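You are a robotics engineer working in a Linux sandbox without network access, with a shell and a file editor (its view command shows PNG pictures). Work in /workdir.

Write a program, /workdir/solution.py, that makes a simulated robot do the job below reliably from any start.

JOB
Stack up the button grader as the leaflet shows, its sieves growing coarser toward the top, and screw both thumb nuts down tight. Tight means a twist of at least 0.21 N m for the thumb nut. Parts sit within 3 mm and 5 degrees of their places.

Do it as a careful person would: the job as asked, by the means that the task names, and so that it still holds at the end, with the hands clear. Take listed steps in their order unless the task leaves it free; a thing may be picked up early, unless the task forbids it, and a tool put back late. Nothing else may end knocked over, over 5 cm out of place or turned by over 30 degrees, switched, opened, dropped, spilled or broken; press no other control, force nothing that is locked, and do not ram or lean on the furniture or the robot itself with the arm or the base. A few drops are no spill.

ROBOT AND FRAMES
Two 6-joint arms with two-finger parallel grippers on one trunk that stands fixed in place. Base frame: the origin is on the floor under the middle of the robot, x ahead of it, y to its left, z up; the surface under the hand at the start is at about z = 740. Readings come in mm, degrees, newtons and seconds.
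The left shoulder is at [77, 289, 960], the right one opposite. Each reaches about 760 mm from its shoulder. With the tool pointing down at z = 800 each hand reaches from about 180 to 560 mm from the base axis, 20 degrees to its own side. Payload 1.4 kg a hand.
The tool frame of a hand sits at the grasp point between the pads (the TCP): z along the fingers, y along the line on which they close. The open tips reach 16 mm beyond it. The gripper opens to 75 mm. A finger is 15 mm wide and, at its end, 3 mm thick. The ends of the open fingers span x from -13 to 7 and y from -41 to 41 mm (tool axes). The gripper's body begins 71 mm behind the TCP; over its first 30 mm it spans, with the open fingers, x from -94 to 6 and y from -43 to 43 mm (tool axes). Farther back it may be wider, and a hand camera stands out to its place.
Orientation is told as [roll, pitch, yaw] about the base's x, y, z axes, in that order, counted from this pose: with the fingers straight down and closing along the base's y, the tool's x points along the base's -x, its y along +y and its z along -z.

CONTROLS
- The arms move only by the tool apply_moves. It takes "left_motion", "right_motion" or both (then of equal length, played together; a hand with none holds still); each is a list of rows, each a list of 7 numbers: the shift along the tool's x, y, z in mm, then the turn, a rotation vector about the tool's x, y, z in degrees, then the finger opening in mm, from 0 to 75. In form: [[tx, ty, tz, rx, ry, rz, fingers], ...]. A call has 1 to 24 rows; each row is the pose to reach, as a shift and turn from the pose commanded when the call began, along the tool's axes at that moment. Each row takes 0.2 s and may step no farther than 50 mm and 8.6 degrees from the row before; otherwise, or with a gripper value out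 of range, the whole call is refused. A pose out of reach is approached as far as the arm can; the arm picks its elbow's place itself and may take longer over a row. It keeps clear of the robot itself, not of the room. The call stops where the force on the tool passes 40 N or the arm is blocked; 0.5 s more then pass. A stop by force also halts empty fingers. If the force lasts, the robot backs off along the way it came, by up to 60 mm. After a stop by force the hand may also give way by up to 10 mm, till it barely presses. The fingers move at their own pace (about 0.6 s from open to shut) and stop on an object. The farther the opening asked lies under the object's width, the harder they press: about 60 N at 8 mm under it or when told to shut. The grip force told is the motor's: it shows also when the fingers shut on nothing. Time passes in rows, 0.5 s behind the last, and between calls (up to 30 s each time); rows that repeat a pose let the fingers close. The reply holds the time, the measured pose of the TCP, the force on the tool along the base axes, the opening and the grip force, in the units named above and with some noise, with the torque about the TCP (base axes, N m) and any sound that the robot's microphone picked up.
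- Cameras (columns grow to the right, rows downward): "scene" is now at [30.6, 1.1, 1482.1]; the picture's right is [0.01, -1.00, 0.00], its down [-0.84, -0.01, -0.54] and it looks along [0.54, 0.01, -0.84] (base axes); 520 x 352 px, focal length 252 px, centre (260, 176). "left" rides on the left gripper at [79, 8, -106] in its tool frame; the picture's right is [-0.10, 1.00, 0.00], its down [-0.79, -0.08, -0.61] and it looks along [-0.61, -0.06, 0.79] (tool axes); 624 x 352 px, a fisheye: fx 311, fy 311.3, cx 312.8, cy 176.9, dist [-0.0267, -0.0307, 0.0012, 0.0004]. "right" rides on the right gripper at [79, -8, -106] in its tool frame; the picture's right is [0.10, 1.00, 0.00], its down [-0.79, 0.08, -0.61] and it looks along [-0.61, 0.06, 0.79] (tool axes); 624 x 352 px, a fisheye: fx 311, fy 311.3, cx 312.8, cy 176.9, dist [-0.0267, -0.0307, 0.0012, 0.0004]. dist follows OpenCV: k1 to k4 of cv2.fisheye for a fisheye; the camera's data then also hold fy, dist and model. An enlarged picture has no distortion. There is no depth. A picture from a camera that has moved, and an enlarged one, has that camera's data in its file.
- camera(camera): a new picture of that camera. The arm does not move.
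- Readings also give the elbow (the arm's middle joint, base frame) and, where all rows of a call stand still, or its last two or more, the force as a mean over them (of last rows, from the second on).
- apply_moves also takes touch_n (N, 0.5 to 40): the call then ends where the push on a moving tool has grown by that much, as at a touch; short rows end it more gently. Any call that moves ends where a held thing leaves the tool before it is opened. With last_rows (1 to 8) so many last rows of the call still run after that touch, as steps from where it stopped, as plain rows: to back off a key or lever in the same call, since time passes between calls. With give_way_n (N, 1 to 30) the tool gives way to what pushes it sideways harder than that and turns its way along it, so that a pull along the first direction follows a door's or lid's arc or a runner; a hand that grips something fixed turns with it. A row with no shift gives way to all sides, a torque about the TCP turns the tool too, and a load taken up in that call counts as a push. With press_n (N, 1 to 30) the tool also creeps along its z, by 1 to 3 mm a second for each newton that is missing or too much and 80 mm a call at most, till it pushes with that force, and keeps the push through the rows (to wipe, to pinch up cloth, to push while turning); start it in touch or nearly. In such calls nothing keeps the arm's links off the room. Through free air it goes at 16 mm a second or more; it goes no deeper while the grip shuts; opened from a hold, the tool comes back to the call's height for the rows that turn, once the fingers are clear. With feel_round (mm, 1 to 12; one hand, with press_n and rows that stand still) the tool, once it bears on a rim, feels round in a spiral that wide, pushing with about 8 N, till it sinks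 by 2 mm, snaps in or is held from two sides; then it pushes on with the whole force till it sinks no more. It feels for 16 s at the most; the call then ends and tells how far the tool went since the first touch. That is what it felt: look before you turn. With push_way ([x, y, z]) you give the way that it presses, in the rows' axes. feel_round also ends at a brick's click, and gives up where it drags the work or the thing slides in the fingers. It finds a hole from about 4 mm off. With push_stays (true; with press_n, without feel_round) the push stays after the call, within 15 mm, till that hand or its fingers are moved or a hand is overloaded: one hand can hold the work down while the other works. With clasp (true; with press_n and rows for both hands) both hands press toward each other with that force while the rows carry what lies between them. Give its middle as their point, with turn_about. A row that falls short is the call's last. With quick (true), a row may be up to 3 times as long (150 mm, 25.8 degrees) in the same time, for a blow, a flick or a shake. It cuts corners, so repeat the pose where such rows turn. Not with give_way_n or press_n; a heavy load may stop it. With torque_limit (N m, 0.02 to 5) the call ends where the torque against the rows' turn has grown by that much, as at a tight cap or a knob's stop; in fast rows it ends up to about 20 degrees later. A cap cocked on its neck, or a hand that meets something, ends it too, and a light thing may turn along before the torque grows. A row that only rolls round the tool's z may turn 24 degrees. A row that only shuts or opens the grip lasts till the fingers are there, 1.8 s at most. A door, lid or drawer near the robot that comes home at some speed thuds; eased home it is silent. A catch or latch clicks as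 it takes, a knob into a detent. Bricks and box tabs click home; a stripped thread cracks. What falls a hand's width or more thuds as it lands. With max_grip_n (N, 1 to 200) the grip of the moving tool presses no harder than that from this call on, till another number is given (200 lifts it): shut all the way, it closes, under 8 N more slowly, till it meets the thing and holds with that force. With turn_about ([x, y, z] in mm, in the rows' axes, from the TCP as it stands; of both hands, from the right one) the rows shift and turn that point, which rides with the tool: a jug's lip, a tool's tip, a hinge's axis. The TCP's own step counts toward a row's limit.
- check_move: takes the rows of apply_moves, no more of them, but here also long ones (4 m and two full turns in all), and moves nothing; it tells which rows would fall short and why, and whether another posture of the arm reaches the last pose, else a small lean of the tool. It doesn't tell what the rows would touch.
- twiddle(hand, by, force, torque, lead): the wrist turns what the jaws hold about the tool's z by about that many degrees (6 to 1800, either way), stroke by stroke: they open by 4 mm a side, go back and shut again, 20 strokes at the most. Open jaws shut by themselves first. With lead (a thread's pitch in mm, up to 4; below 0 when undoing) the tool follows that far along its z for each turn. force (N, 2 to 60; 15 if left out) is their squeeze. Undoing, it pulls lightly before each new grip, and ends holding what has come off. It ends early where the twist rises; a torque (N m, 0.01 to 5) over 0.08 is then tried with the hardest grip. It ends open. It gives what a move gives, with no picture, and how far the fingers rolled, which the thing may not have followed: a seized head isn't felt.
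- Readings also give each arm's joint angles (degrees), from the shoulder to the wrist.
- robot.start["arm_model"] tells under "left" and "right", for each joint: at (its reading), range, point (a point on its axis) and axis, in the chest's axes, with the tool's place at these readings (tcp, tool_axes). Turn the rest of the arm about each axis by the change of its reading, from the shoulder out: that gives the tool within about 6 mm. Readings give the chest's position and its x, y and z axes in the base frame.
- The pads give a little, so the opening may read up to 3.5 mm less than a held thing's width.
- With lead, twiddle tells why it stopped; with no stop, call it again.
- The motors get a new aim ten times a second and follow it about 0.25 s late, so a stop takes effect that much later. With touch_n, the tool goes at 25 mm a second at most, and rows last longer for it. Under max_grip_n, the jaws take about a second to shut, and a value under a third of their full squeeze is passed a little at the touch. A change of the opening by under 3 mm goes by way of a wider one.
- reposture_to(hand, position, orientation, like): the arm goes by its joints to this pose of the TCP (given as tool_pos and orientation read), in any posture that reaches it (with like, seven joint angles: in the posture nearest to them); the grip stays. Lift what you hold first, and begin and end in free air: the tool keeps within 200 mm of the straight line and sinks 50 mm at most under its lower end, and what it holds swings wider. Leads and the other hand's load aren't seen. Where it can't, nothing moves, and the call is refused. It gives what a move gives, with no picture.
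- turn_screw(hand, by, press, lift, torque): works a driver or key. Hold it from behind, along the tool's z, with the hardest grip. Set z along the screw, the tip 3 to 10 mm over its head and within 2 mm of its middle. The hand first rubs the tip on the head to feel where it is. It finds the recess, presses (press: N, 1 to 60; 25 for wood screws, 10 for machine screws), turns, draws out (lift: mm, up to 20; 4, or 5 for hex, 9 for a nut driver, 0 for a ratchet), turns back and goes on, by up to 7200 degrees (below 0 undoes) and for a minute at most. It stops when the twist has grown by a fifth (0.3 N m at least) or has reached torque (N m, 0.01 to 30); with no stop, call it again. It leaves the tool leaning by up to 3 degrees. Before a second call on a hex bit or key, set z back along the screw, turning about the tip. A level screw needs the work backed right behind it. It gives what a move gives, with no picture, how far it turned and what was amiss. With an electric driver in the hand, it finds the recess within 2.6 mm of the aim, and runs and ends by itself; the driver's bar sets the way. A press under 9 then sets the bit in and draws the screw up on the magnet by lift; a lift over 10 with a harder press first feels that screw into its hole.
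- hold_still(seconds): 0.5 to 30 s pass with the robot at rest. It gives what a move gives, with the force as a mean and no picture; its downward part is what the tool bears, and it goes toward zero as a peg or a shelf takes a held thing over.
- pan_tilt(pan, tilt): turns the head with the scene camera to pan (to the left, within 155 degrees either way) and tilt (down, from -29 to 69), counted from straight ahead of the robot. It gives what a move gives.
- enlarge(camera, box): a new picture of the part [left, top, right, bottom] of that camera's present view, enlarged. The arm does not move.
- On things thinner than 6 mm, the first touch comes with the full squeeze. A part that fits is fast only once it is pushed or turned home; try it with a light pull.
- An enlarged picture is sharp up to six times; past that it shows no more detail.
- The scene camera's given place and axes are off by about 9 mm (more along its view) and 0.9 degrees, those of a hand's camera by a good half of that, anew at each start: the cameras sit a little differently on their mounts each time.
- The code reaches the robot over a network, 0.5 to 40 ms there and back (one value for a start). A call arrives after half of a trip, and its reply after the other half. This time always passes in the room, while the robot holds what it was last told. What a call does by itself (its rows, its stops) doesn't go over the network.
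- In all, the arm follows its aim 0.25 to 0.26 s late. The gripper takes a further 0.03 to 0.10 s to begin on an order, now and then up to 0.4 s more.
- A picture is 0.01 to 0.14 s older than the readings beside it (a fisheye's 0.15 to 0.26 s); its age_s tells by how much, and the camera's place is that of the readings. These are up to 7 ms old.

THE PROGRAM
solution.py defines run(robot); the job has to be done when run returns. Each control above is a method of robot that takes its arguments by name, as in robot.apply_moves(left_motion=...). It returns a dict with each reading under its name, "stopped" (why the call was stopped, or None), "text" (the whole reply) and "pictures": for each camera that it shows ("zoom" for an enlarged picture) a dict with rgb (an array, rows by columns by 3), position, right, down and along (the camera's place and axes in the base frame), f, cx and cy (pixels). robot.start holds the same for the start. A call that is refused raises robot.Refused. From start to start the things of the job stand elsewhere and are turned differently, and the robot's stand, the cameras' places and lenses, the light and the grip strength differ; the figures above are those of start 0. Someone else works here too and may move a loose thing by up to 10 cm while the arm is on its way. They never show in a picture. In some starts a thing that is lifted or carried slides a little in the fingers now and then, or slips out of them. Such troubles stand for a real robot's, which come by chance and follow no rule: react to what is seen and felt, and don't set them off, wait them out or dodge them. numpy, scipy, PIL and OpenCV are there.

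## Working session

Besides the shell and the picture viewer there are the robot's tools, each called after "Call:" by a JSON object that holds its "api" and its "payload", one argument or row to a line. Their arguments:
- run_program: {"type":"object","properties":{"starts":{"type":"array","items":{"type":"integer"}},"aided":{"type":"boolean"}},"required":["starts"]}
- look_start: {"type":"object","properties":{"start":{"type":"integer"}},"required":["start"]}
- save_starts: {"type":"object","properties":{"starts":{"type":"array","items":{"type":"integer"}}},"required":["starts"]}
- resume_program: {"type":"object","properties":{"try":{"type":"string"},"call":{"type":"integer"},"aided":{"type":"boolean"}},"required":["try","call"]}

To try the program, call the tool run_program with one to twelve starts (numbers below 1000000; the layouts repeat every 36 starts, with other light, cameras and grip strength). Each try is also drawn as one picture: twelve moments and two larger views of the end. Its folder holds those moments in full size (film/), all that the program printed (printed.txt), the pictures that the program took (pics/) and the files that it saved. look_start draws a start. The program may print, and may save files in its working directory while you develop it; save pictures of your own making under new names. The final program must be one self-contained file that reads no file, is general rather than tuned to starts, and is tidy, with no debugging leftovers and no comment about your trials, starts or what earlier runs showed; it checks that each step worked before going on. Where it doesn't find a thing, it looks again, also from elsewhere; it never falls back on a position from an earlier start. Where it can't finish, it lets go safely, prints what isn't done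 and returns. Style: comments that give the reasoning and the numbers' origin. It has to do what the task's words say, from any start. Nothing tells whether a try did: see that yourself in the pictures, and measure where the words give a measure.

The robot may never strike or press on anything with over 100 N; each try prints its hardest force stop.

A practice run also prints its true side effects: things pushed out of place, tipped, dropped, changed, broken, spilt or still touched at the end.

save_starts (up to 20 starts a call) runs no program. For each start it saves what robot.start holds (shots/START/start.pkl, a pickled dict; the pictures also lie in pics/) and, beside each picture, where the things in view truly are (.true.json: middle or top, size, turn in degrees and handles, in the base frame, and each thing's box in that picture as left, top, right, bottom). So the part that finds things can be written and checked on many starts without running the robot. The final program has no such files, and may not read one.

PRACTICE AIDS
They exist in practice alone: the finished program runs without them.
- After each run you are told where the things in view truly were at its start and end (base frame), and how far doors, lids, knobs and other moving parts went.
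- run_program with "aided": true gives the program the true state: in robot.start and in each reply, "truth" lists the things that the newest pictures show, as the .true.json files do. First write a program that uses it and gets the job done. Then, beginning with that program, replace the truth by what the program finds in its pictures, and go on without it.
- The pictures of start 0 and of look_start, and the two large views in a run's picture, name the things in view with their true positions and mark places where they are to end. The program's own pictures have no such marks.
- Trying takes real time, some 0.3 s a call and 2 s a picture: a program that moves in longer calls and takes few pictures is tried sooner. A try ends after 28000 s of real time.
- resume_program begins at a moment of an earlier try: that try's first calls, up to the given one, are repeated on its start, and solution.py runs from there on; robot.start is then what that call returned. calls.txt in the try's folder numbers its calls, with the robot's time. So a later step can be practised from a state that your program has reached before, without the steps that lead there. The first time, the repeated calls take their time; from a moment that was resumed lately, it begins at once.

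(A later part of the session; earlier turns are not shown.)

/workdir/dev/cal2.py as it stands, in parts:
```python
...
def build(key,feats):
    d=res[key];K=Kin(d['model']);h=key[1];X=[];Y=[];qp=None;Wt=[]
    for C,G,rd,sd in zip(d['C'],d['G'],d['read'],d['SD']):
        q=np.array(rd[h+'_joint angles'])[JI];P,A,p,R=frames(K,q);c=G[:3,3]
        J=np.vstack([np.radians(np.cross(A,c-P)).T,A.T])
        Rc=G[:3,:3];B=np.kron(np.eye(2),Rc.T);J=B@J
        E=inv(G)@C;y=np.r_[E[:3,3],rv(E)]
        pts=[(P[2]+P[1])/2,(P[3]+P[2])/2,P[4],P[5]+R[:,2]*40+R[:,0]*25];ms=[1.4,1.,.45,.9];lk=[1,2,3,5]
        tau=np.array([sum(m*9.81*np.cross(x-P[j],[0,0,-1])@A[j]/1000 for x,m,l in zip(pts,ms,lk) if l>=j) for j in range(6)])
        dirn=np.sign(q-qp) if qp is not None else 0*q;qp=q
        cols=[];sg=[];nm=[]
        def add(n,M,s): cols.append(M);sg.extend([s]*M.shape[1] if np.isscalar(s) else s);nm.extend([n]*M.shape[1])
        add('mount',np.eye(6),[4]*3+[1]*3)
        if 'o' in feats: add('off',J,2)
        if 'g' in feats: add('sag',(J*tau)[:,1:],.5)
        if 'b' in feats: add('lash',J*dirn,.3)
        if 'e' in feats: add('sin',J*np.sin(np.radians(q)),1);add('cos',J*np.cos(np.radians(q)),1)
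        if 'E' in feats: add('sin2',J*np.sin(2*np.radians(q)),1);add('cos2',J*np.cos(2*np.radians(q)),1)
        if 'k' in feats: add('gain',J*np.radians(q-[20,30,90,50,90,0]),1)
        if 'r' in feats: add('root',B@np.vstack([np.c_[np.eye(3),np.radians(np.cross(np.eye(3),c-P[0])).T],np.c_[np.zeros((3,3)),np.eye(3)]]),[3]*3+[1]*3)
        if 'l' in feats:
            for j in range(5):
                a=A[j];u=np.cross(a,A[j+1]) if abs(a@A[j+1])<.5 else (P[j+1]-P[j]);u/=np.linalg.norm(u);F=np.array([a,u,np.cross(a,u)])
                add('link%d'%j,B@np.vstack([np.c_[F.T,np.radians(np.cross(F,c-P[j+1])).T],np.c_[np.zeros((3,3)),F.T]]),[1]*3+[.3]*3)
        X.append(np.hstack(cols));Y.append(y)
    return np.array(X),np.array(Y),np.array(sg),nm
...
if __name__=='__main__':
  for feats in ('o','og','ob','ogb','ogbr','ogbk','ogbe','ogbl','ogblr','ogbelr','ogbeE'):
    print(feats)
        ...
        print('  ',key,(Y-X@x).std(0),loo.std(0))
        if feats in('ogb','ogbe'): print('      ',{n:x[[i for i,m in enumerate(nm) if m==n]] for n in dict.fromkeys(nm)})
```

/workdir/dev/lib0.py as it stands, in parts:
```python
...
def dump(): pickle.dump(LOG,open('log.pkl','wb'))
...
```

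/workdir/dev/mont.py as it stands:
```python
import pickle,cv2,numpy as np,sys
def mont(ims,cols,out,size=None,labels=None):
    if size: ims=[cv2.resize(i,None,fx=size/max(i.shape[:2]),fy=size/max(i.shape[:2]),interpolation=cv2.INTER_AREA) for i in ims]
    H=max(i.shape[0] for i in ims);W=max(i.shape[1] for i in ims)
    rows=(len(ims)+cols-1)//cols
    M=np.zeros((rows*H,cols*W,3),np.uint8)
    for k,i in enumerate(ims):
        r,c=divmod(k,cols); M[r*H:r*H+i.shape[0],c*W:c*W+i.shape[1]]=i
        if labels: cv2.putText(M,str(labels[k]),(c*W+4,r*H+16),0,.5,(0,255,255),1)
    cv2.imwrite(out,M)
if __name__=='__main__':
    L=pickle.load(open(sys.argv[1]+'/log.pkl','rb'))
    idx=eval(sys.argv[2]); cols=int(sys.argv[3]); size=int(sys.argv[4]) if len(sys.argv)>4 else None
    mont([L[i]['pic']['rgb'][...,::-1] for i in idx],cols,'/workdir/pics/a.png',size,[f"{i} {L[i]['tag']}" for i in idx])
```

```bash
cd /workdir/dev; python3 - <<'E'
import re
s=open('cal2.py').read()
s=s.replace("[3]*3+[1]*3)","[8]*3+[1.5]*3)")
s=s.replace("        if 'e' in feats:","""        if 'B' in feats: add('lash',(J*dirn)[:,[0,4,5]],.3);add('glash',(J*np.tanh(tau/.1))[:,3:],.3)
        if 't' in feats: add('glash',(J*np.tanh(tau/.1))[:,3:],.3)
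        if 'f' in feats:
            for j in range(6):
                mo=sum(m*9.81*np.cross(x-P[j],[0,0,-1])/1000 for x,m,l in zip(pts,ms,lk) if l>=j);mo=mo-A[j]*(mo@A[j])
                add('flex',B@np.r_[np.radians(np.cross(mo,c-P[j])),mo][:,None],.3)
        if 'n' in feats:
            add('len',B@np.array([np.r_[(P[j+1]-P[j])/np.linalg.norm(P[j+1]-P[j]),0,0,0] for j in (1,2,3)]).T,2)
        if 'e' in feats:""")
s=s.replace("for feats in ('o','og','ob','ogb','ogbr','ogbk','ogbe','ogbl','ogblr','ogbelr','ogbeE'):","for feats in ('or','ogr','obr','ogbr','ogbtr','ogbrf','ogbrn','ogbrk','ogbre','ogbrl','ogbtrfnkel'):")
s=s.replace("feats in('ogb','ogbe')","feats in('ogbr','ogbtrfnkel')").replace("for n in dict.fromkeys(nm)})","for n in dict.fromkeys(nm) if n[:4]!='link'})")
open('cal2.py','w').write(s)
E
python3 cal2.py | sed 's/array//g'
```

```text
or
   (0, 'right') [0.66 0.69 0.61 0.13 0.12 0.17] [0.72 0.75 0.68 0.14 0.12 0.18]
   (0, 'left') [0.81 0.87 0.84 0.13 0.14 0.15] [0.92 0.97 0.98 0.14 0.15 0.16]
   (15, 'right') [0.86 0.48 0.59 0.1  0.15 0.12] [0.93 0.54 0.67 0.11 0.16 0.13]
   (15, 'left') [0.87 0.68 0.79 0.18 0.15 0.16] [0.99 0.75 0.88 0.2  0.16 0.17]
ogr
   (0, 'right') [0.66 0.65 0.61 0.09 0.1  0.16] [0.73 0.72 0.68 0.11 0.11 0.18]
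   (0, 'left') [0.81 0.82 0.79 0.13 0.14 0.15] [0.92 0.92 0.94 0.14 0.15 0.16]
   (15, 'right') [0.83 0.46 0.51 0.08 0.15 0.11] [0.91 0.52 0.6  0.09 0.16 0.12]
   (15, 'left') [0.75 0.63 0.63 0.14 0.15 0.14] [0.85 0.7  0.71 0.17 0.17 0.16]
obr
   (0, 'right') [0.41 0.67 0.51 0.11 0.09 0.13] [0.46 0.74 0.59 0.13 0.1  0.14]
   (0, 'left') [0.65 0.71 0.45 0.09 0.12 0.12] [0.76 0.79 0.52 0.11 0.14 0.14]
   (15, 'right') [0.32 0.37 0.31 0.07 0.1  0.05] [0.36 0.42 0.36 0.08 0.11 0.06]
   (15, 'left') [0.76 0.7  0.68 0.14 0.12 0.1 ] [0.89 0.78 0.79 0.16 0.14 0.12]
ogbr
   (0, 'right') [0.42 0.63 0.49 0.08 0.08 0.12] [0.47 0.71 0.58 0.1  0.09 0.13]
       {'mount': ([-1.35,  2.15, -1.96, -0.27, -0.14, -0.36]), 'off': ([ 0.37,  0.52, -0.32,  1.32,  3.22, -1.54]), 'sag': ([ 0.06, -0.05,  0.46,  0.89,  0.03]), 'lash': ([-0.13, -0.05, -0.03, -0.05, -0.06, -0.05]), 'root': ([ 1.67,  6.55, -2.83,  0.12, -1.  ,  0.21])}
   (0, 'left') [0.64 0.69 0.42 0.09 0.12 0.12] [0.76 0.77 0.51 0.11 0.13 0.14]
       {'mount': ([-2.77,  3.25,  0.23,  0.31, -0.34,  0.27]), 'off': ([ 0.21, -0.34,  0.21, -2.5 ,  1.22,  0.17]), 'sag': ([ 0.03,  0.02,  0.14,  0.57, -0.28]), 'lash': ([-0.16, -0.02, -0.04, -0.08, -0.07, -0.03]), 'root': ([-8.53, -1.4 ,  1.42,  0.25, -0.41, -0.12])}
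   (15, 'right') [0.3  0.33 0.28 0.05 0.09 0.04] [0.34 0.39 0.32 0.06 0.1  0.05]
       {'mount': ([-1.69, -2.76,  7.32, -0.13,  0.08, -0.  ]), 'off': ([-0.43,  0.94, -0.7 , -1.02, -1.99, -0.81]), 'sag': ([ 0.04,  0.04,  0.18,  0.64, -0.06]), 'lash': ([-0.17, -0.04, -0.02, -0.07, -0.11, -0.06]), 'root': ([-5.63, -2.31, -0.83, -0.05, -1.11, -0.24])}
   (15, 'left') [0.65 0.66 0.51 0.12 0.12 0.1 ] [0.77 0.75 0.59 0.15 0.14 0.12]
       {'mount': ([-3.22,  1.79, -2.79, -0.06,  0.19,  0.16]), 'off': ([-0.15, -0.07,  1.14,  3.07, -1.12,  1.81]), 'sag': ([ 0.07, -0.15,  0.8 ,  0.51,  0.08]), 'lash': ([-0.13, -0.04, -0.01, -0.04, -0.08, -0.04]), 'root': ([16.42,  3.06, -2.72, -0.16, -1.05,  0.08])}
ogbtr
   (0, 'right') [0.42 0.63 0.48 0.08 0.08 0.12] [0.47 0.71 0.56 0.1  0.1  0.13]
   (0, 'left') [0.62 0.69 0.41 0.09 0.12 0.12] [0.73 0.77 0.5  0.11 0.13 0.14]
   (15, 'right') [0.3  0.33 0.28 0.05 0.09 0.04] [0.34 0.4  0.33 0.06 0.1  0.05]
   (15, 'left') [0.65 0.66 0.5  0.11 0.11 0.1 ] [0.75 0.74 0.58 0.14 0.13 0.12]
ogbrf
   (0, 'right') [0.4  0.62 0.47 0.08 0.08 0.12] [0.46 0.71 0.56 0.1  0.09 0.13]
   (0, 'left') [0.58 0.64 0.41 0.09 0.12 0.12] [0.69 0.72 0.51 0.11 0.13 0.14]
   (15, 'right') [0.28 0.34 0.27 0.05 0.09 0.04] [0.33 0.4  0.33 0.06 0.1  0.05]
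   (15, 'left') [0.65 0.66 0.5  0.12 0.12 0.1 ] [0.79 0.76 0.59 0.15 0.14 0.12]
ogbrn
   (0, 'right') [0.42 0.64 0.48 0.08 0.08 0.12] [0.49 0.76 0.57 0.1  0.09 0.13]
   (0, 'left') [0.56 0.49 0.42 0.08 0.12 0.11] [0.66 0.58 0.53 0.1  0.13 0.13]
   (15, 'right') [0.27 0.31 0.26 0.05 0.09 0.04] [0.32 0.4  0.31 0.06 0.1  0.05]
   (15, 'left') [0.65 0.67 0.47 0.12 0.12 0.1 ] [0.79 0.8  0.54 0.15 0.14 0.12]
ogbrk
   (0, 'right') [0.43 0.62 0.45 0.08 0.08 0.12] [0.48 0.72 0.55 0.1  0.1  0.14]
   (0, 'left') [0.64 0.56 0.45 0.09 0.11 0.11] [0.78 0.66 0.56 0.11 0.13 0.13]
   (15, 'right') [0.27 0.31 0.26 0.05 0.08 0.04] [0.31 0.39 0.31 0.06 0.1  0.05]
   (15, 'left') [0.63 0.66 0.48 0.12 0.12 0.1 ] [0.76 0.77 0.57 0.15 0.15 0.13]
ogbre
   (0, 'right') [0.42 0.62 0.42 0.07 0.07 0.11] [0.48 0.72 0.52 0.09 0.09 0.14]
   (0, 'left') [0.65 0.57 0.45 0.09 0.12 0.1 ] [0.82 0.67 0.57 0.11 0.14 0.13]
   (15, 'right') [0.26 0.31 0.26 0.04 0.08 0.04] [0.31 0.39 0.32 0.06 0.1  0.05]
   (15, 'left') [0.6  0.66 0.47 0.09 0.11 0.08] [0.73 0.78 0.57 0.12 0.15 0.1 ]
ogbrl
   (0, 'right') [0.41 0.6  0.42 0.07 0.07 0.11] [0.5  0.75 0.54 0.09 0.09 0.13]
   (0, 'left') [0.5  0.52 0.33 0.08 0.11 0.1 ] [0.59 0.64 0.44 0.1  0.13 0.12]
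   (15, 'right') [0.25 0.32 0.24 0.05 0.08 0.04] [0.31 0.42 0.3  0.06 0.1  0.05]
   (15, 'left') [0.54 0.56 0.38 0.11 0.11 0.1 ] [0.66 0.69 0.47 0.14 0.14 0.13]
ogbtrfnkel
   (0, 'right') [0.4  0.56 0.36 0.07 0.06 0.1 ] [0.5  0.74 0.48 0.09 0.09 0.14]
       {'mount': ([-1.41,  1.82, -1.37, -0.44, -0.22, -0.39]), 'off': ([-0.29, -0.1 ,  1.26,  0.71,  3.56, -1.4 ]), 'sag': ([-0.08, -0.14,  0.08, -0.04,  0.01]), 'lash': ([-0.14, -0.04, -0.03, -0.06, -0.06, -0.03]), 'glash': ([ 0.06, -0.01,  0.06]), 'flex': ([ 0.16, -0.17,  0.17,  0.08,  0.14,  0.06]), 'len': ([1.12, 0.8 , 0.27]), 'sin': ([ 0.42, -0.39, -0.42,  0.34, -0.63,  0.17]), 'cos': ([ 0.61, -0.07,  0.65,  0.73,  0.23,  0.02]), 'gain': ([ 0.05, -0.37, -0.23, -0.44, -0.35, -0.13]), 'root': ([ 1.89,  6.71, -3.29,  0.15, -1.11, -0.16])}
   (0, 'left') [0.48 0.48 0.31 0.07 0.1  0.09] [0.6  0.61 0.45 0.1  0.14 0.13]
       {'mount': ([-2.7 ,  4.4 , -0.69,  0.37, -0.26,  0.27]), 'off': ([ 0.23, -0.05, -0.16, -1.9 ,  1.35,  0.3 ]), 'sag': ([ 0.09, -0.14, -0.09, -0.09, -0.  ]), 'lash': ([-0.15, -0.01, -0.03, -0.07, -0.05, -0.04]), 'glash': ([ 0.11,  0.16, -0.02]), 'flex': ([-0.06, -0.06,  0.03,  0.02,  0.15,  0.02]), 'len': ([ 0.01, -2.64, -1.27]), 'sin': ([ 0.1 ,  0.09,  0.31, -0.18, -0.46,  0.18]), 'cos': ([-0.09,  0.22, -0.05,  0.11,  0.01, -0.13]), 'gain': ([ 0.14, -0.05,  0.06,  0.  ,  0.15, -0.21]), 'root': ([-4.86, -4.25, -2.24,  0.1 , -0.37, -0.13])}
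   (15, 'right') [0.24 0.31 0.23 0.04 0.08 0.03] [0.31 0.43 0.32 0.06 0.1  0.04]
       {'mount': ([-1.73, -1.97,  6.83, -0.24,  0.03,  0.02]), 'off': ([-0.73,  0.31, -0.4 , -0.6 , -1.92, -0.74]), 'sag': ([ 0.06, -0.03, -0.01,  0.08,  0.02]), 'lash': ([-0.17, -0.05, -0.03, -0.05, -0.09, -0.05]), 'glash': ([ 0.07, -0.02,  0.05]), 'flex': ([ 0.04,  0.05,  0.02,  0.01, -0.04,  0.  ]), 'len': ([-0.11, -0.98,  0.01]), 'sin': ([ 0.33, -0.2 ,  0.01, -0.16, -0.07, -0.11]), 'cos': ([ 0.26,  0.04, -0.02,  0.08,  0.33, -0.04]), 'gain': ([ 0.08, -0.26, -0.09, -0.13, -0.15,  0.1 ]), 'root': ([-3.93, -1.38, -2.21, -0.04, -1.11, -0.41])}
   (15, 'left') [0.53 0.53 0.37 0.08 0.1  0.09] [0.68 0.68 0.48 0.11 0.14 0.12]
       {'mount': ([-3.  ,  1.43, -2.19, -0.2 ,  0.11,  0.19]), 'off': ([-0.07,  0.31,  0.81,  1.51, -2.05,  1.64]), 'sag': ([ 0.01, -0.05,  0.33,  0.07, -0.  ]), 'lash': ([-0.12, -0.06, -0.01, -0.03, -0.07, -0.05]), 'glash': ([ 0.11, -0.01, -0.  ]), 'flex': ([-0.04, -0.02,  0.1 ,  0.09, -0.01,  0.03]), 'len': ([-0.09, -0.56, -0.2 ]), 'sin': ([-0.18,  0.4 ,  0.09,  0.82,  1.04, -0.1 ]), 'cos': ([-0.24,  0.18, -0.24,  1.19,  0.26, -0.04]), 'gain': ([ 0.  ,  0.31, -0.3 , -0.04, -0.19,  0.1 ]), 'root': ([17.08,  3.32, -3.27, -0.24, -1.03,  0.04])}
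```

```bash
cd /workdir
python3 - <<'E'
import json,glob,numpy as np,cv2
ims=[]
allT={}
for s in range(20):
    T={}
    for f in sorted(glob.glob(f'shots/{s}/pics/*.true.json')):
        d=json.load(open(f))
        d=d if isinstance(d,list) else d.get('things',d)
        for t in d:
            c=t.get('centre') or t.get('top')
            T[(t['name'],tuple(c))]=t
    allT[s]=list(T.values())
    im=np.full((330,440,3),255,np.uint8);k=.5
    px=lambda x,y:(int((420-y)*k),int((820-x)*k))
    for x in (300,400,500,600,700): cv2.line(im,px(x,420),px(x,-460),(225,225,225))
    cv2.line(im,px(160,0),px(820,0),(225,225,225))
    for t in allT[s]:
        c=t.get('centre') or t.get('top');n=t['name'];sz=t['size']
        col={'pink':(180,80,255),'teal':(150,170,0),'oran':(0,140,255),'purp':(200,0,120),'catc':(120,120,120),'thum':(0,200,220),'coll':(0,0,0)}.get(n[:4],(80,80,80))
        if 'sieve' in n or n in('catch pan','grader lid','collar','thumb nut'): cv2.circle(im,px(*c[:2]),int(sz[0]/2*k),col,2 if n!='grader lid' else 1)
        else:
            a=np.radians(t['yaw']);R=np.array([[np.cos(a),-np.sin(a)],[np.sin(a),np.cos(a)]])
            P=[px(*(np.array(c[:2])+R@(np.array(sz[:2])/2*q))) for q in([1,1],[1,-1],[-1,-1],[-1,1])]
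            cv2.polylines(im,[np.array(P)],True,(0,100,0) if n=='grader base' else (255,0,0) if n=='clamp bar' else (0,0,255),2 if n in('grader base','clamp bar') else 1)
    cv2.putText(im,str(s),(4,20),0,.7,(0,0,0),2);cv2.rectangle(im,(0,0),(439,329),(0,0,0));ims.append(im)
cv2.imwrite('pics/a.png',np.vstack([np.hstack(ims[i*4:i*4+4]) for i in range(5)]))
import pickle;pickle.dump(allT,open('dev/layouts.pkl','wb'))
print(set(t['name'] for s in allT for t in allT[s]))
E
```

```text
Traceback (most recent call last):
  File "<stdin>", line 18, in <module>
KeyError: 'size'
```

View /workdir/pics/a.png

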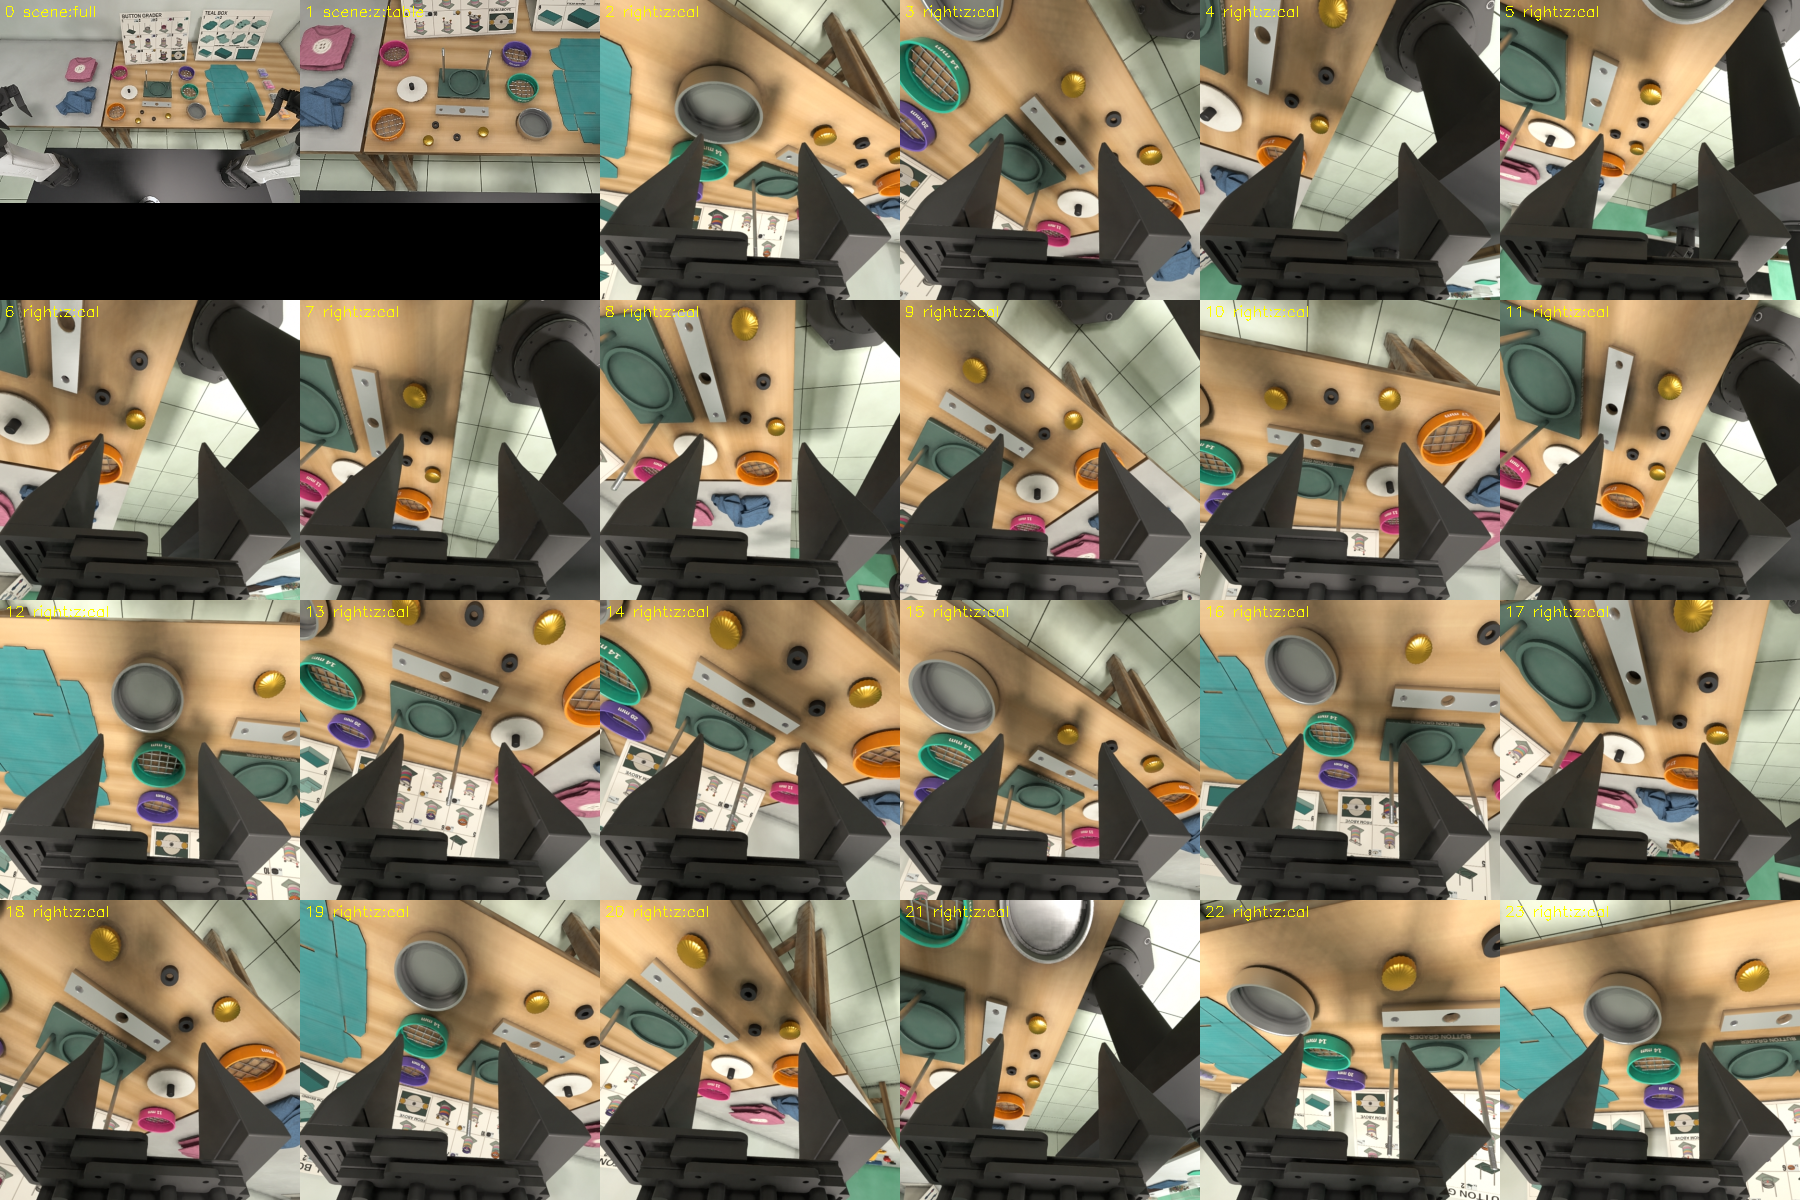

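```bash
cd /workdir; cat > dev/lay.py <<'E'
import json,glob,numpy as np,cv2
ims=[]
allT={}
for s in range(20):
    T={}
    for f in sorted(glob.glob(f'shots/{s}/pics/*.true.json')):
        d=json.load(open(f))
        d=d if isinstance(d,list) else d.get('things',d)
        for t in d:
            c=t.get('centre') or t.get('top')
            if 'size' in t: T[(t['name'],tuple(c))]=t
            elif s==0: print(t)
    allT[s]=list(T.values())
    im=np.full((330,440,3),255,np.uint8);k=.5
    px=lambda x,y:(int((420-y)*k),int((820-x)*k))
    for x in (300,400,500,600,700): cv2.line(im,px(x,420),px(x,-460),(225,225,225))
    cv2.line(im,px(160,0),px(820,0),(225,225,225))
    for t in allT[s]:
        c=t.get('centre') or t.get('top');n=t['name'];sz=t['size']
        col={'pink':(180,80,255),'teal':(150,170,0),'oran':(0,140,255),'purp':(200,0,120),'catc':(120,120,120),'thum':(0,200,220),'coll':(0,0,0)}.get(n[:4],(80,80,80))
        if 'sieve' in n or n in('catch pan','grader lid','collar','thumb nut'): cv2.circle(im,px(*c[:2]),int(sz[0]/2*k),col,2 if n!='grader lid' else 1)
        else:
            a=np.radians(t.get('yaw',0));R=np.array([[np.cos(a),-np.sin(a)],[np.sin(a),np.cos(a)]])
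            P=[px(*(np.array(c[:2])+R@(np.array(sz[:2])/2*q))) for q in([1,1],[1,-1],[-1,-1],[-1,1])]
            cv2.polylines(im,[np.array(P)],True,(0,100,0) if n=='grader base' else (255,0,0) if n=='clamp bar' else (0,0,255),2 if n in('grader base','clamp bar') else 1)
    cv2.putText(im,str(s),(4,20),0,.7,(0,0,0),2);cv2.rectangle(im,(0,0),(439,329),(0,0,0));ims.append(im)
cv2.imwrite('pics/a.png',np.vstack([np.hstack(ims[i*4:i*4+4]) for i in range(5)]))
import pickle;pickle.dump(allT,open('dev/layouts.pkl','wb'))
print(set(t['name'] for s in allT for t in allT[s]))
E
python3 dev/lay.py
```

```text
{'name': 'teal box left front ear', 'centre': [404.0, -371.0, 741.0], 'handles': [[382.0, -380.0, 741.0]], 'moves': 'turns', 'axis': [0.0, 1.0, 0.0], 'pivot': [433.0, -370.0, 741.0], 'now': -0.0, 'shut_open': [90.0, 0.0], 'box': [38, 136, 64, 168]}
{'name': 'teal box left side', 'centre': [493.0, -371.0, 741.0], 'moves': 'turns', 'axis': [1.0, 0.0, 0.0], 'pivot': [493.0, -394.0, 741.0], 'now': 0.0, 'shut_open': [90.0, 0.0], 'box': [52, 162, 94, 214]}
{'name': 'blue t-shirt', 'centre': [449.0, 410.0, 762.0], 'corners': [[541.0, 332.0, 744.0], [503.0, 490.0, 756.0], [379.0, 505.0, 742.0], [372.0, 331.0, 752.0]], 'top_z': 804.0, 'own_corners': [[423.0, 426.0, 741.0], [466.0, 378.0, 776.0], [463.0, 330.0, 773.0], [413.0, 511.0, 746.0]], 'lies_open': 0.25, 'neck': [552.0, 348.0, 744.0], 'box': [462, 51, 588, 184]}
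{'name': 'teal box inner wall', 'centre': [355.0, -500.0, 741.0], 'handles': [[341.0, -500.0, 741.0]], 'moves': 'turns', 'axis': [0.0, 1.0, 0.0], 'pivot': [377.0, -500.0, 741.0], 'now': -0.0, 'shut_open': [90.0, 0.0], 'box': [-4, 122, 41, 160]}
{'name': 'teal box left front ear', 'centre': [404.0, -371.0, 741.0], 'handles': [[382.0, -380.0, 741.0]], 'moves': 'turns', 'axis': [0.0, 1.0, 0.0], 'pivot': [433.0, -370.0, 741.0], 'now': -0.0, 'shut_open': [90.0, 0.0], 'box': [160, 71, 194, 115]}
{'name': 'teal box left side', 'centre': [493.0, -371.0, 741.0], 'moves': 'turns', 'axis': [1.0, 0.0, 0.0], 'pivot': [493.0, -394.0, 741.0], 'now': 0.0, 'shut_open': [90.0, 0.0], 'box': [163, 108, 199, 176]}
{'name': 'blue t-shirt', 'centre': [449.0, 410.0, 762.0], 'corners': [[541.0, 332.0, 744.0], [503.0, 490.0, 756.0], [379.0, 505.0, 742.0], [372.0, 331.0, 752.0]], 'top_z': 804.0, 'own_corners': [[423.0, 426.0, 741.0], [466.0, 378.0, 776.0], [463.0, 330.0, 773.0], [413.0, 511.0, 746.0]], 'lies_open': 0.25, 'neck': [552.0, 348.0, 744.0], 'box': [541, 159, 614, 234]}
{'name': 'teal box inner wall', 'centre': [355.0, -500.0, 741.0], 'handles': [[341.0, -500.0, 741.0]], 'moves': 'turns', 'axis': [0.0, 1.0, 0.0], 'pivot': [377.0, -500.0, 741.0], 'now': -0.0, 'shut_open': [90.0, 0.0], 'box': [58, 25, 169, 98]}
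{'name': 'teal box left front ear', 'centre': [404.0, -371.0, 741.0], 'handles': [[382.0, -380.0, 741.0]], 'moves': 'turns', 'axis': [0.0, 1.0, 0.0], 'pivot': [433.0, -370.0, 741.0], 'now': -0.0, 'shut_open': [90.0, 0.0]}
{'name': 'teal box left side', 'centre': [493.0, -371.0, 741.0], 'moves': 'turns', 'axis': [1.0, 0.0, 0.0], 'pivot': [493.0, -394.0, 741.0], 'now': 0.0, 'shut_open': [90.0, 0.0], 'box': [372, 188, 381, 199]}
{'name': 'blue t-shirt', 'centre': [449.0, 410.0, 762.0], 'corners': [[541.0, 332.0, 744.0], [503.0, 490.0, 756.0], [379.0, 505.0, 742.0], [372.0, 331.0, 752.0]], 'top_z': 804.0, 'own_corners': [[423.0, 426.0, 741.0], [466.0, 378.0, 776.0], [463.0, 330.0, 773.0], [413.0, 511.0, 746.0]], 'lies_open': 0.25, 'neck': [552.0, 348.0, 744.0], 'box': [98, 162, 171, 212]}
{'name': 'teal box inner wall', 'centre': [355.0, -500.0, 741.0], 'handles': [[341.0, -500.0, 741.0]], 'moves': 'turns', 'axis': [0.0, 1.0, 0.0], 'pivot': [377.0, -500.0, 741.0], 'now': -0.0, 'shut_open': [90.0, 0.0], 'box': [386, 214, 456, 230]}
{'grader lid', 'pink sieve', 'orange sieve', 'catch pan', 'thumb nut', 'grader base', 'collar', 'clamp bar', 'purple sieve', 'teal sieve'}
```

View /workdir/pics/a.png

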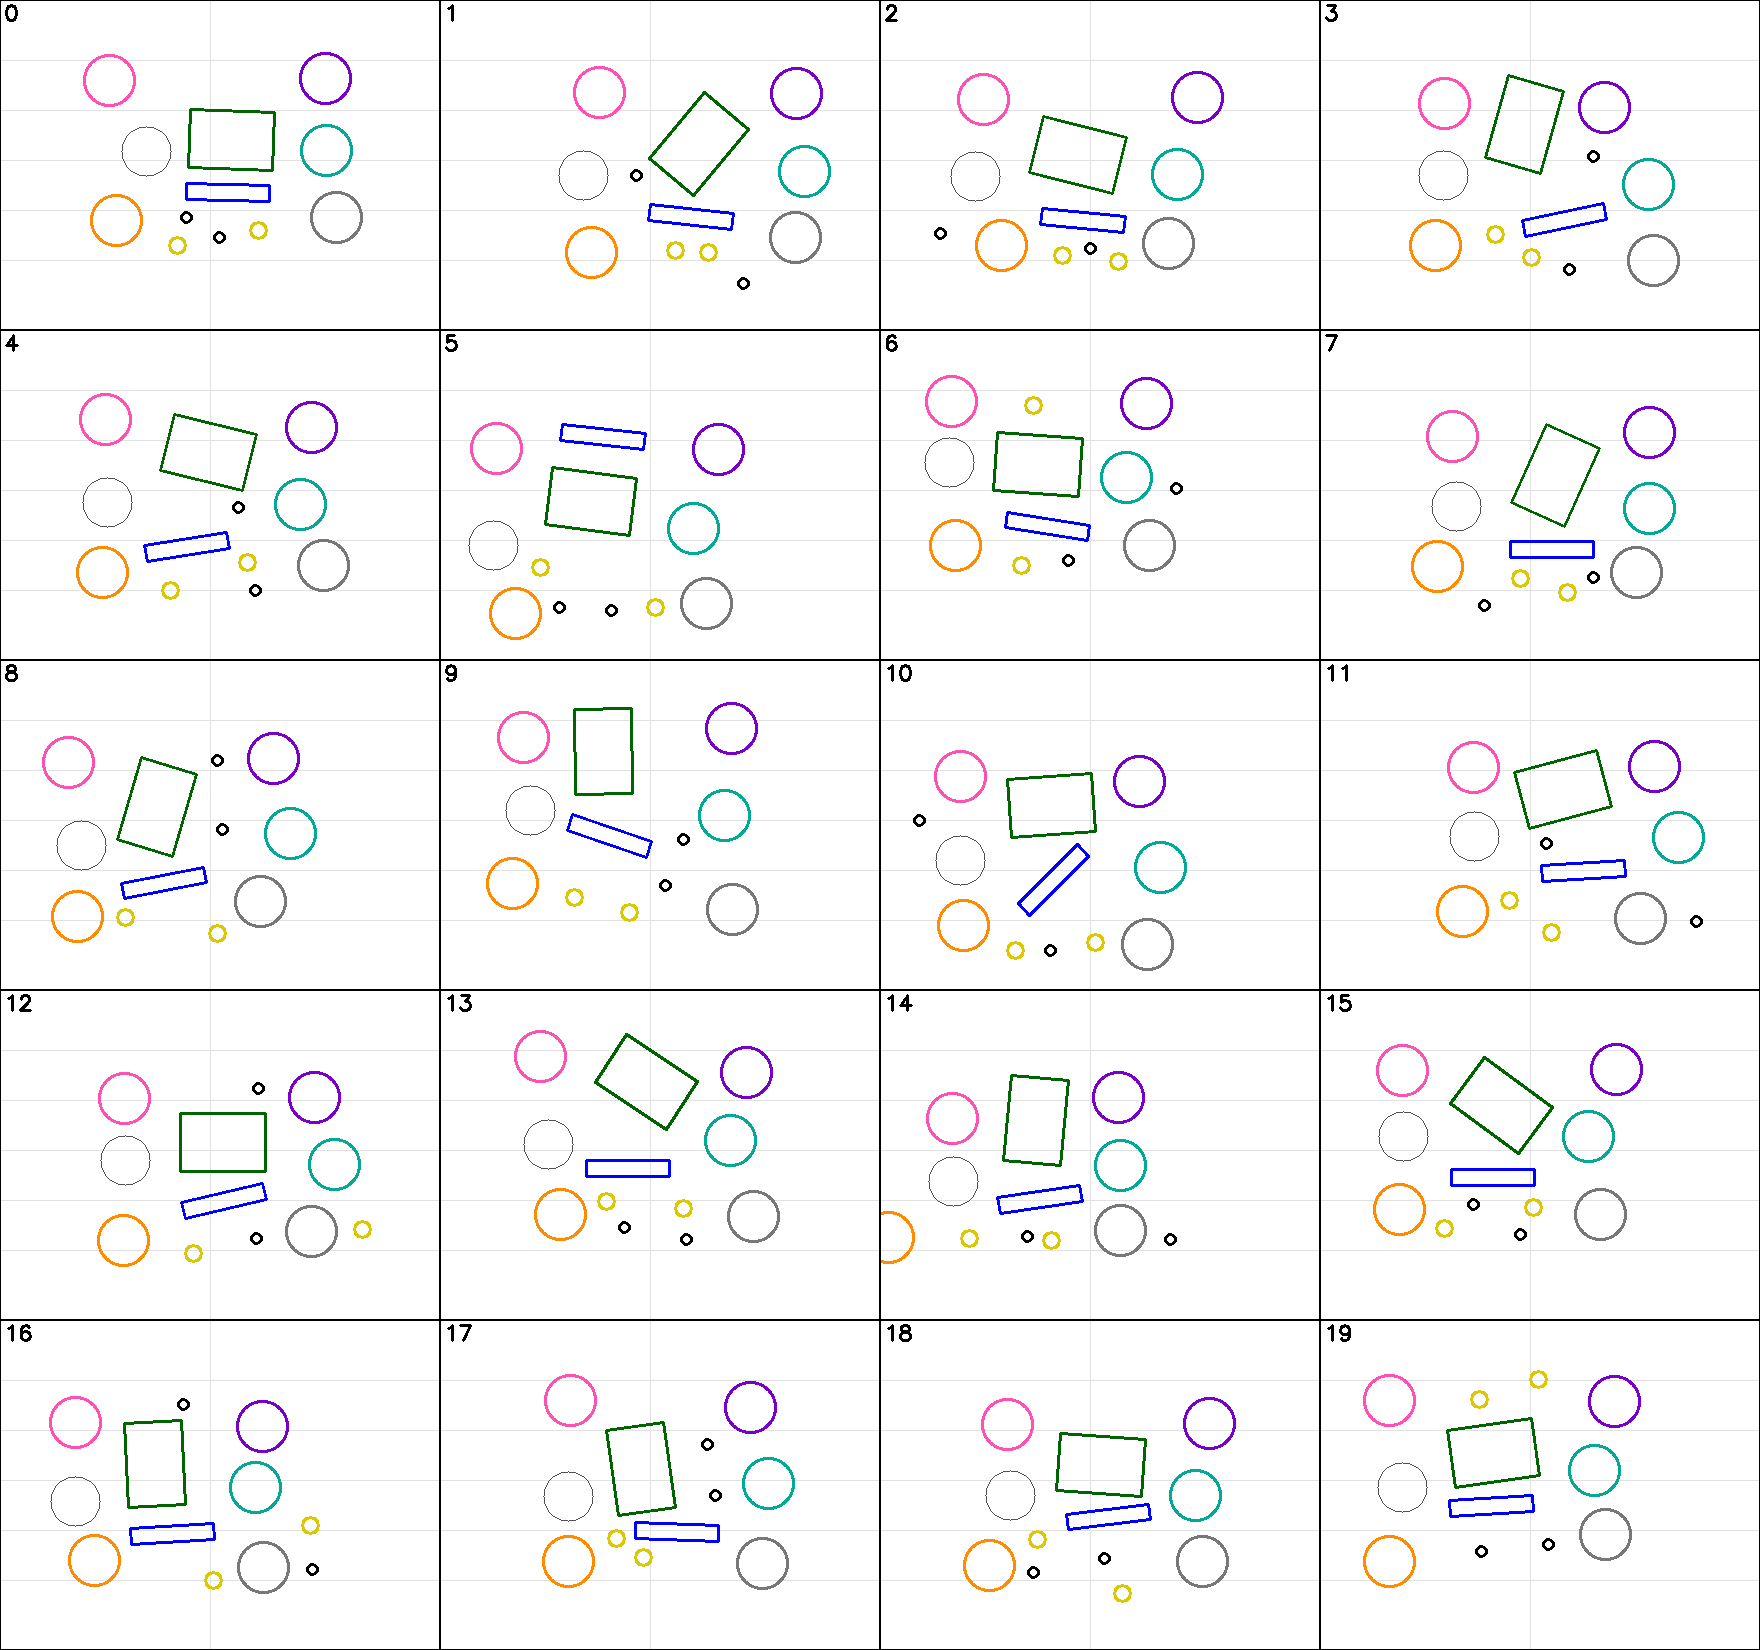

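```bash
cd /workdir; python3 - <<'E'
import sys;sys.path.insert(0,'dev')
from mont import *
ims=[]
for s in (0,):
    L=pickle.load(open(f'runs/007_start{s}/log.pkl','rb'))
    for l in L:
        if l['tag']=='scene:z:hand': ims.append(cv2.resize((255*(l['pic']['rgb'][...,::-1]/255.)**.6).astype(np.uint8)[:,60:460],None,fx=1.6,fy=1.6,interpolation=cv2.INTER_CUBIC))
mont(ims,3,'pics/a.png')
E
grep shape runs/007_start0/show.txt | cut -c1-120; ls runs/007_start0 runs/007_start0/film
```

```text
[69] shape right p=[ 328.7 -117.7  905.2] rpy=[ 1.  -0.9  0.4] err=[-1.3  2.3  5.2] [ 1.   -0.9   0.41] F=[-5.8, -3.7, -
[71] shape right p=[ 329.1 -116.3  901.7] rpy=[ 0.1 -0.2 89.7] err=[-0.9  3.7  1.7] [ 0.2  0.1 -0.3] F=[1.5, 0.2, 0.4] M
[73] shape right p=[ 327.3 -117.6  902.6] rpy=[  0.2 -34.7   0.8] err=[-2.7  2.4  2.6] [0.16 0.3  0.91] F=[2.5, 1.8, 0.7
[75] shape right p=[ 327.7 -117.3  904.7] rpy=[ -1.5 -49.8 101.2] err=[-2.3  2.7  4.7] [-0.02 -0.99  0.05] F=[-0.7, -0.3
[77] shape right p=[ 337.8 -111.4  898. ] rpy=[ 33.  -20.1  85.5] err=[ 7.8  8.6 -2. ] [ 19.55 -12.66  -6.54] F=[-4.3, -
runs/007_start0:
calls.txt
film
film.png
log.pkl
model.pkl
out.txt
pics
printed.txt
show.txt
solution.py

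runs/007_start0/film:
00_0s.png
01_12s.png
02_30s.png
03_41s.png
04_55s.png
05_67s.png
06_88s.png
07_101s.png
08_113s.png
09_130s.png
10_154s.png
11_170s.png
```

View /workdir/pics/a.png

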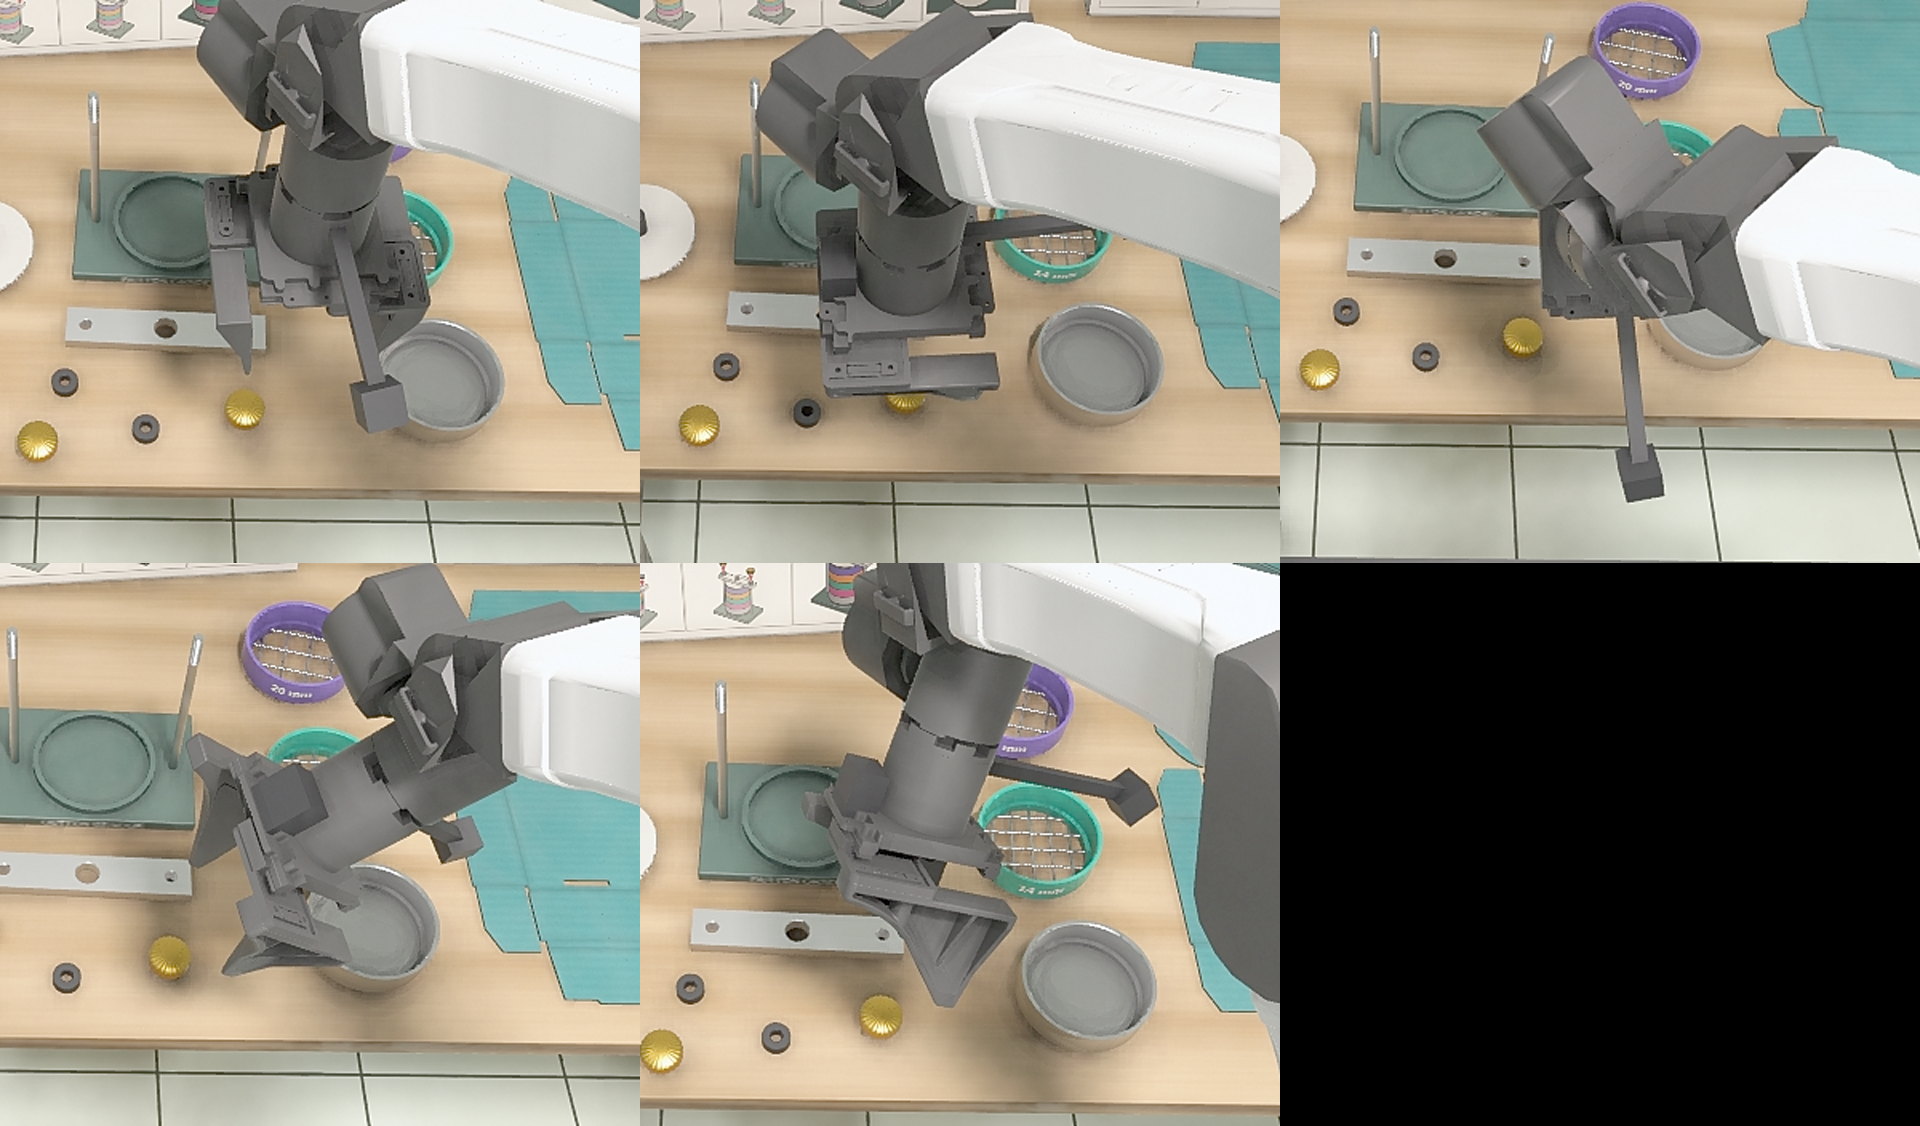

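```bash
cd /workdir; python3 - <<'E'
import sys;sys.path.insert(0,'dev')
from mont import *
L=pickle.load(open(f'runs/003_start0/log.pkl','rb'))
for i,l in enumerate(L): print(i,l['tag'],l['pic']['rgb'].shape,l['pic']['f'],l['pic']['cx'],l['pic']['cy'],l['read']['right_width'],l['read']['left_width'])
idx=[i for i,l in enumerate(L) if 'fing' in l['tag'] or 'w' in l['tag'].split(':')[-1]]
mont([(255*(L[i]['pic']['rgb'][...,::-1]/255.)**.6).astype(np.uint8) for i in idx[:9]],3,'pics/a.png',None,idx)
E
```

```text
0 right:v (352, 624, 3) 311.0 312.8 176.9 75.0 74.8
1 right:v (352, 624, 3) 311.0 312.8 176.9 75.0 74.8
2 right:v (352, 624, 3) 311.0 312.8 176.9 75.0 74.8
3 right:v (352, 624, 3) 311.0 312.8 176.9 75.0 74.8
4 right:v (352, 624, 3) 311.0 312.8 176.9 75.0 74.8
5 right:v (352, 624, 3) 311.0 312.8 176.9 75.0 74.8
6 right:v (352, 624, 3) 311.0 312.8 176.9 75.0 74.8
7 right:v (352, 624, 3) 311.0 312.8 176.9 75.0 74.8
8 right:v (352, 624, 3) 311.0 312.8 176.9 75.0 74.8
9 right:v (352, 624, 3) 311.0 312.8 176.9 75.0 74.8
10 right:v (352, 624, 3) 311.0 312.8 176.9 75.0 74.8
11 right:z:mid (624, 624, 3) 542.3 313.8 313.8 75.0 74.8
12 right:z:sq (624, 624, 3) 1784.8 697.8 479.5 75.0 74.8
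13 right:z:all (624, 624, 3) 145.5 311.8 311.8 75.0 74.8
14 right:w (352, 624, 3) 311.0 312.8 176.9 75.0 74.8
15 right:z:w (624, 624, 3) 542.3 313.8 313.8 75.0 74.8
16 right:w (352, 624, 3) 311.0 312.8 176.9 40.0 74.8
17 right:z:w (624, 624, 3) 542.3 313.8 313.8 40.0 74.8
18 right:w (352, 624, 3) 311.0 312.8 176.9 19.9 74.8
19 right:z:w (624, 624, 3) 542.3 313.8 313.8 19.9 74.8
20 right:w (352, 624, 3) 311.0 312.8 176.9 0.0 74.8
21 right:z:w (624, 624, 3) 542.3 313.8 313.8 0.0 74.8
22 right:other (352, 624, 3) 311.0 312.8 176.9 75.2 30.1
23 scene: (352, 520, 3) 252.1 260.0 176.0 75.2 30.1
24 right:other (352, 624, 3) 311.0 312.8 176.9 75.2 30.1
25 scene: (352, 520, 3) 252.1 260.0 176.0 75.2 30.1
```

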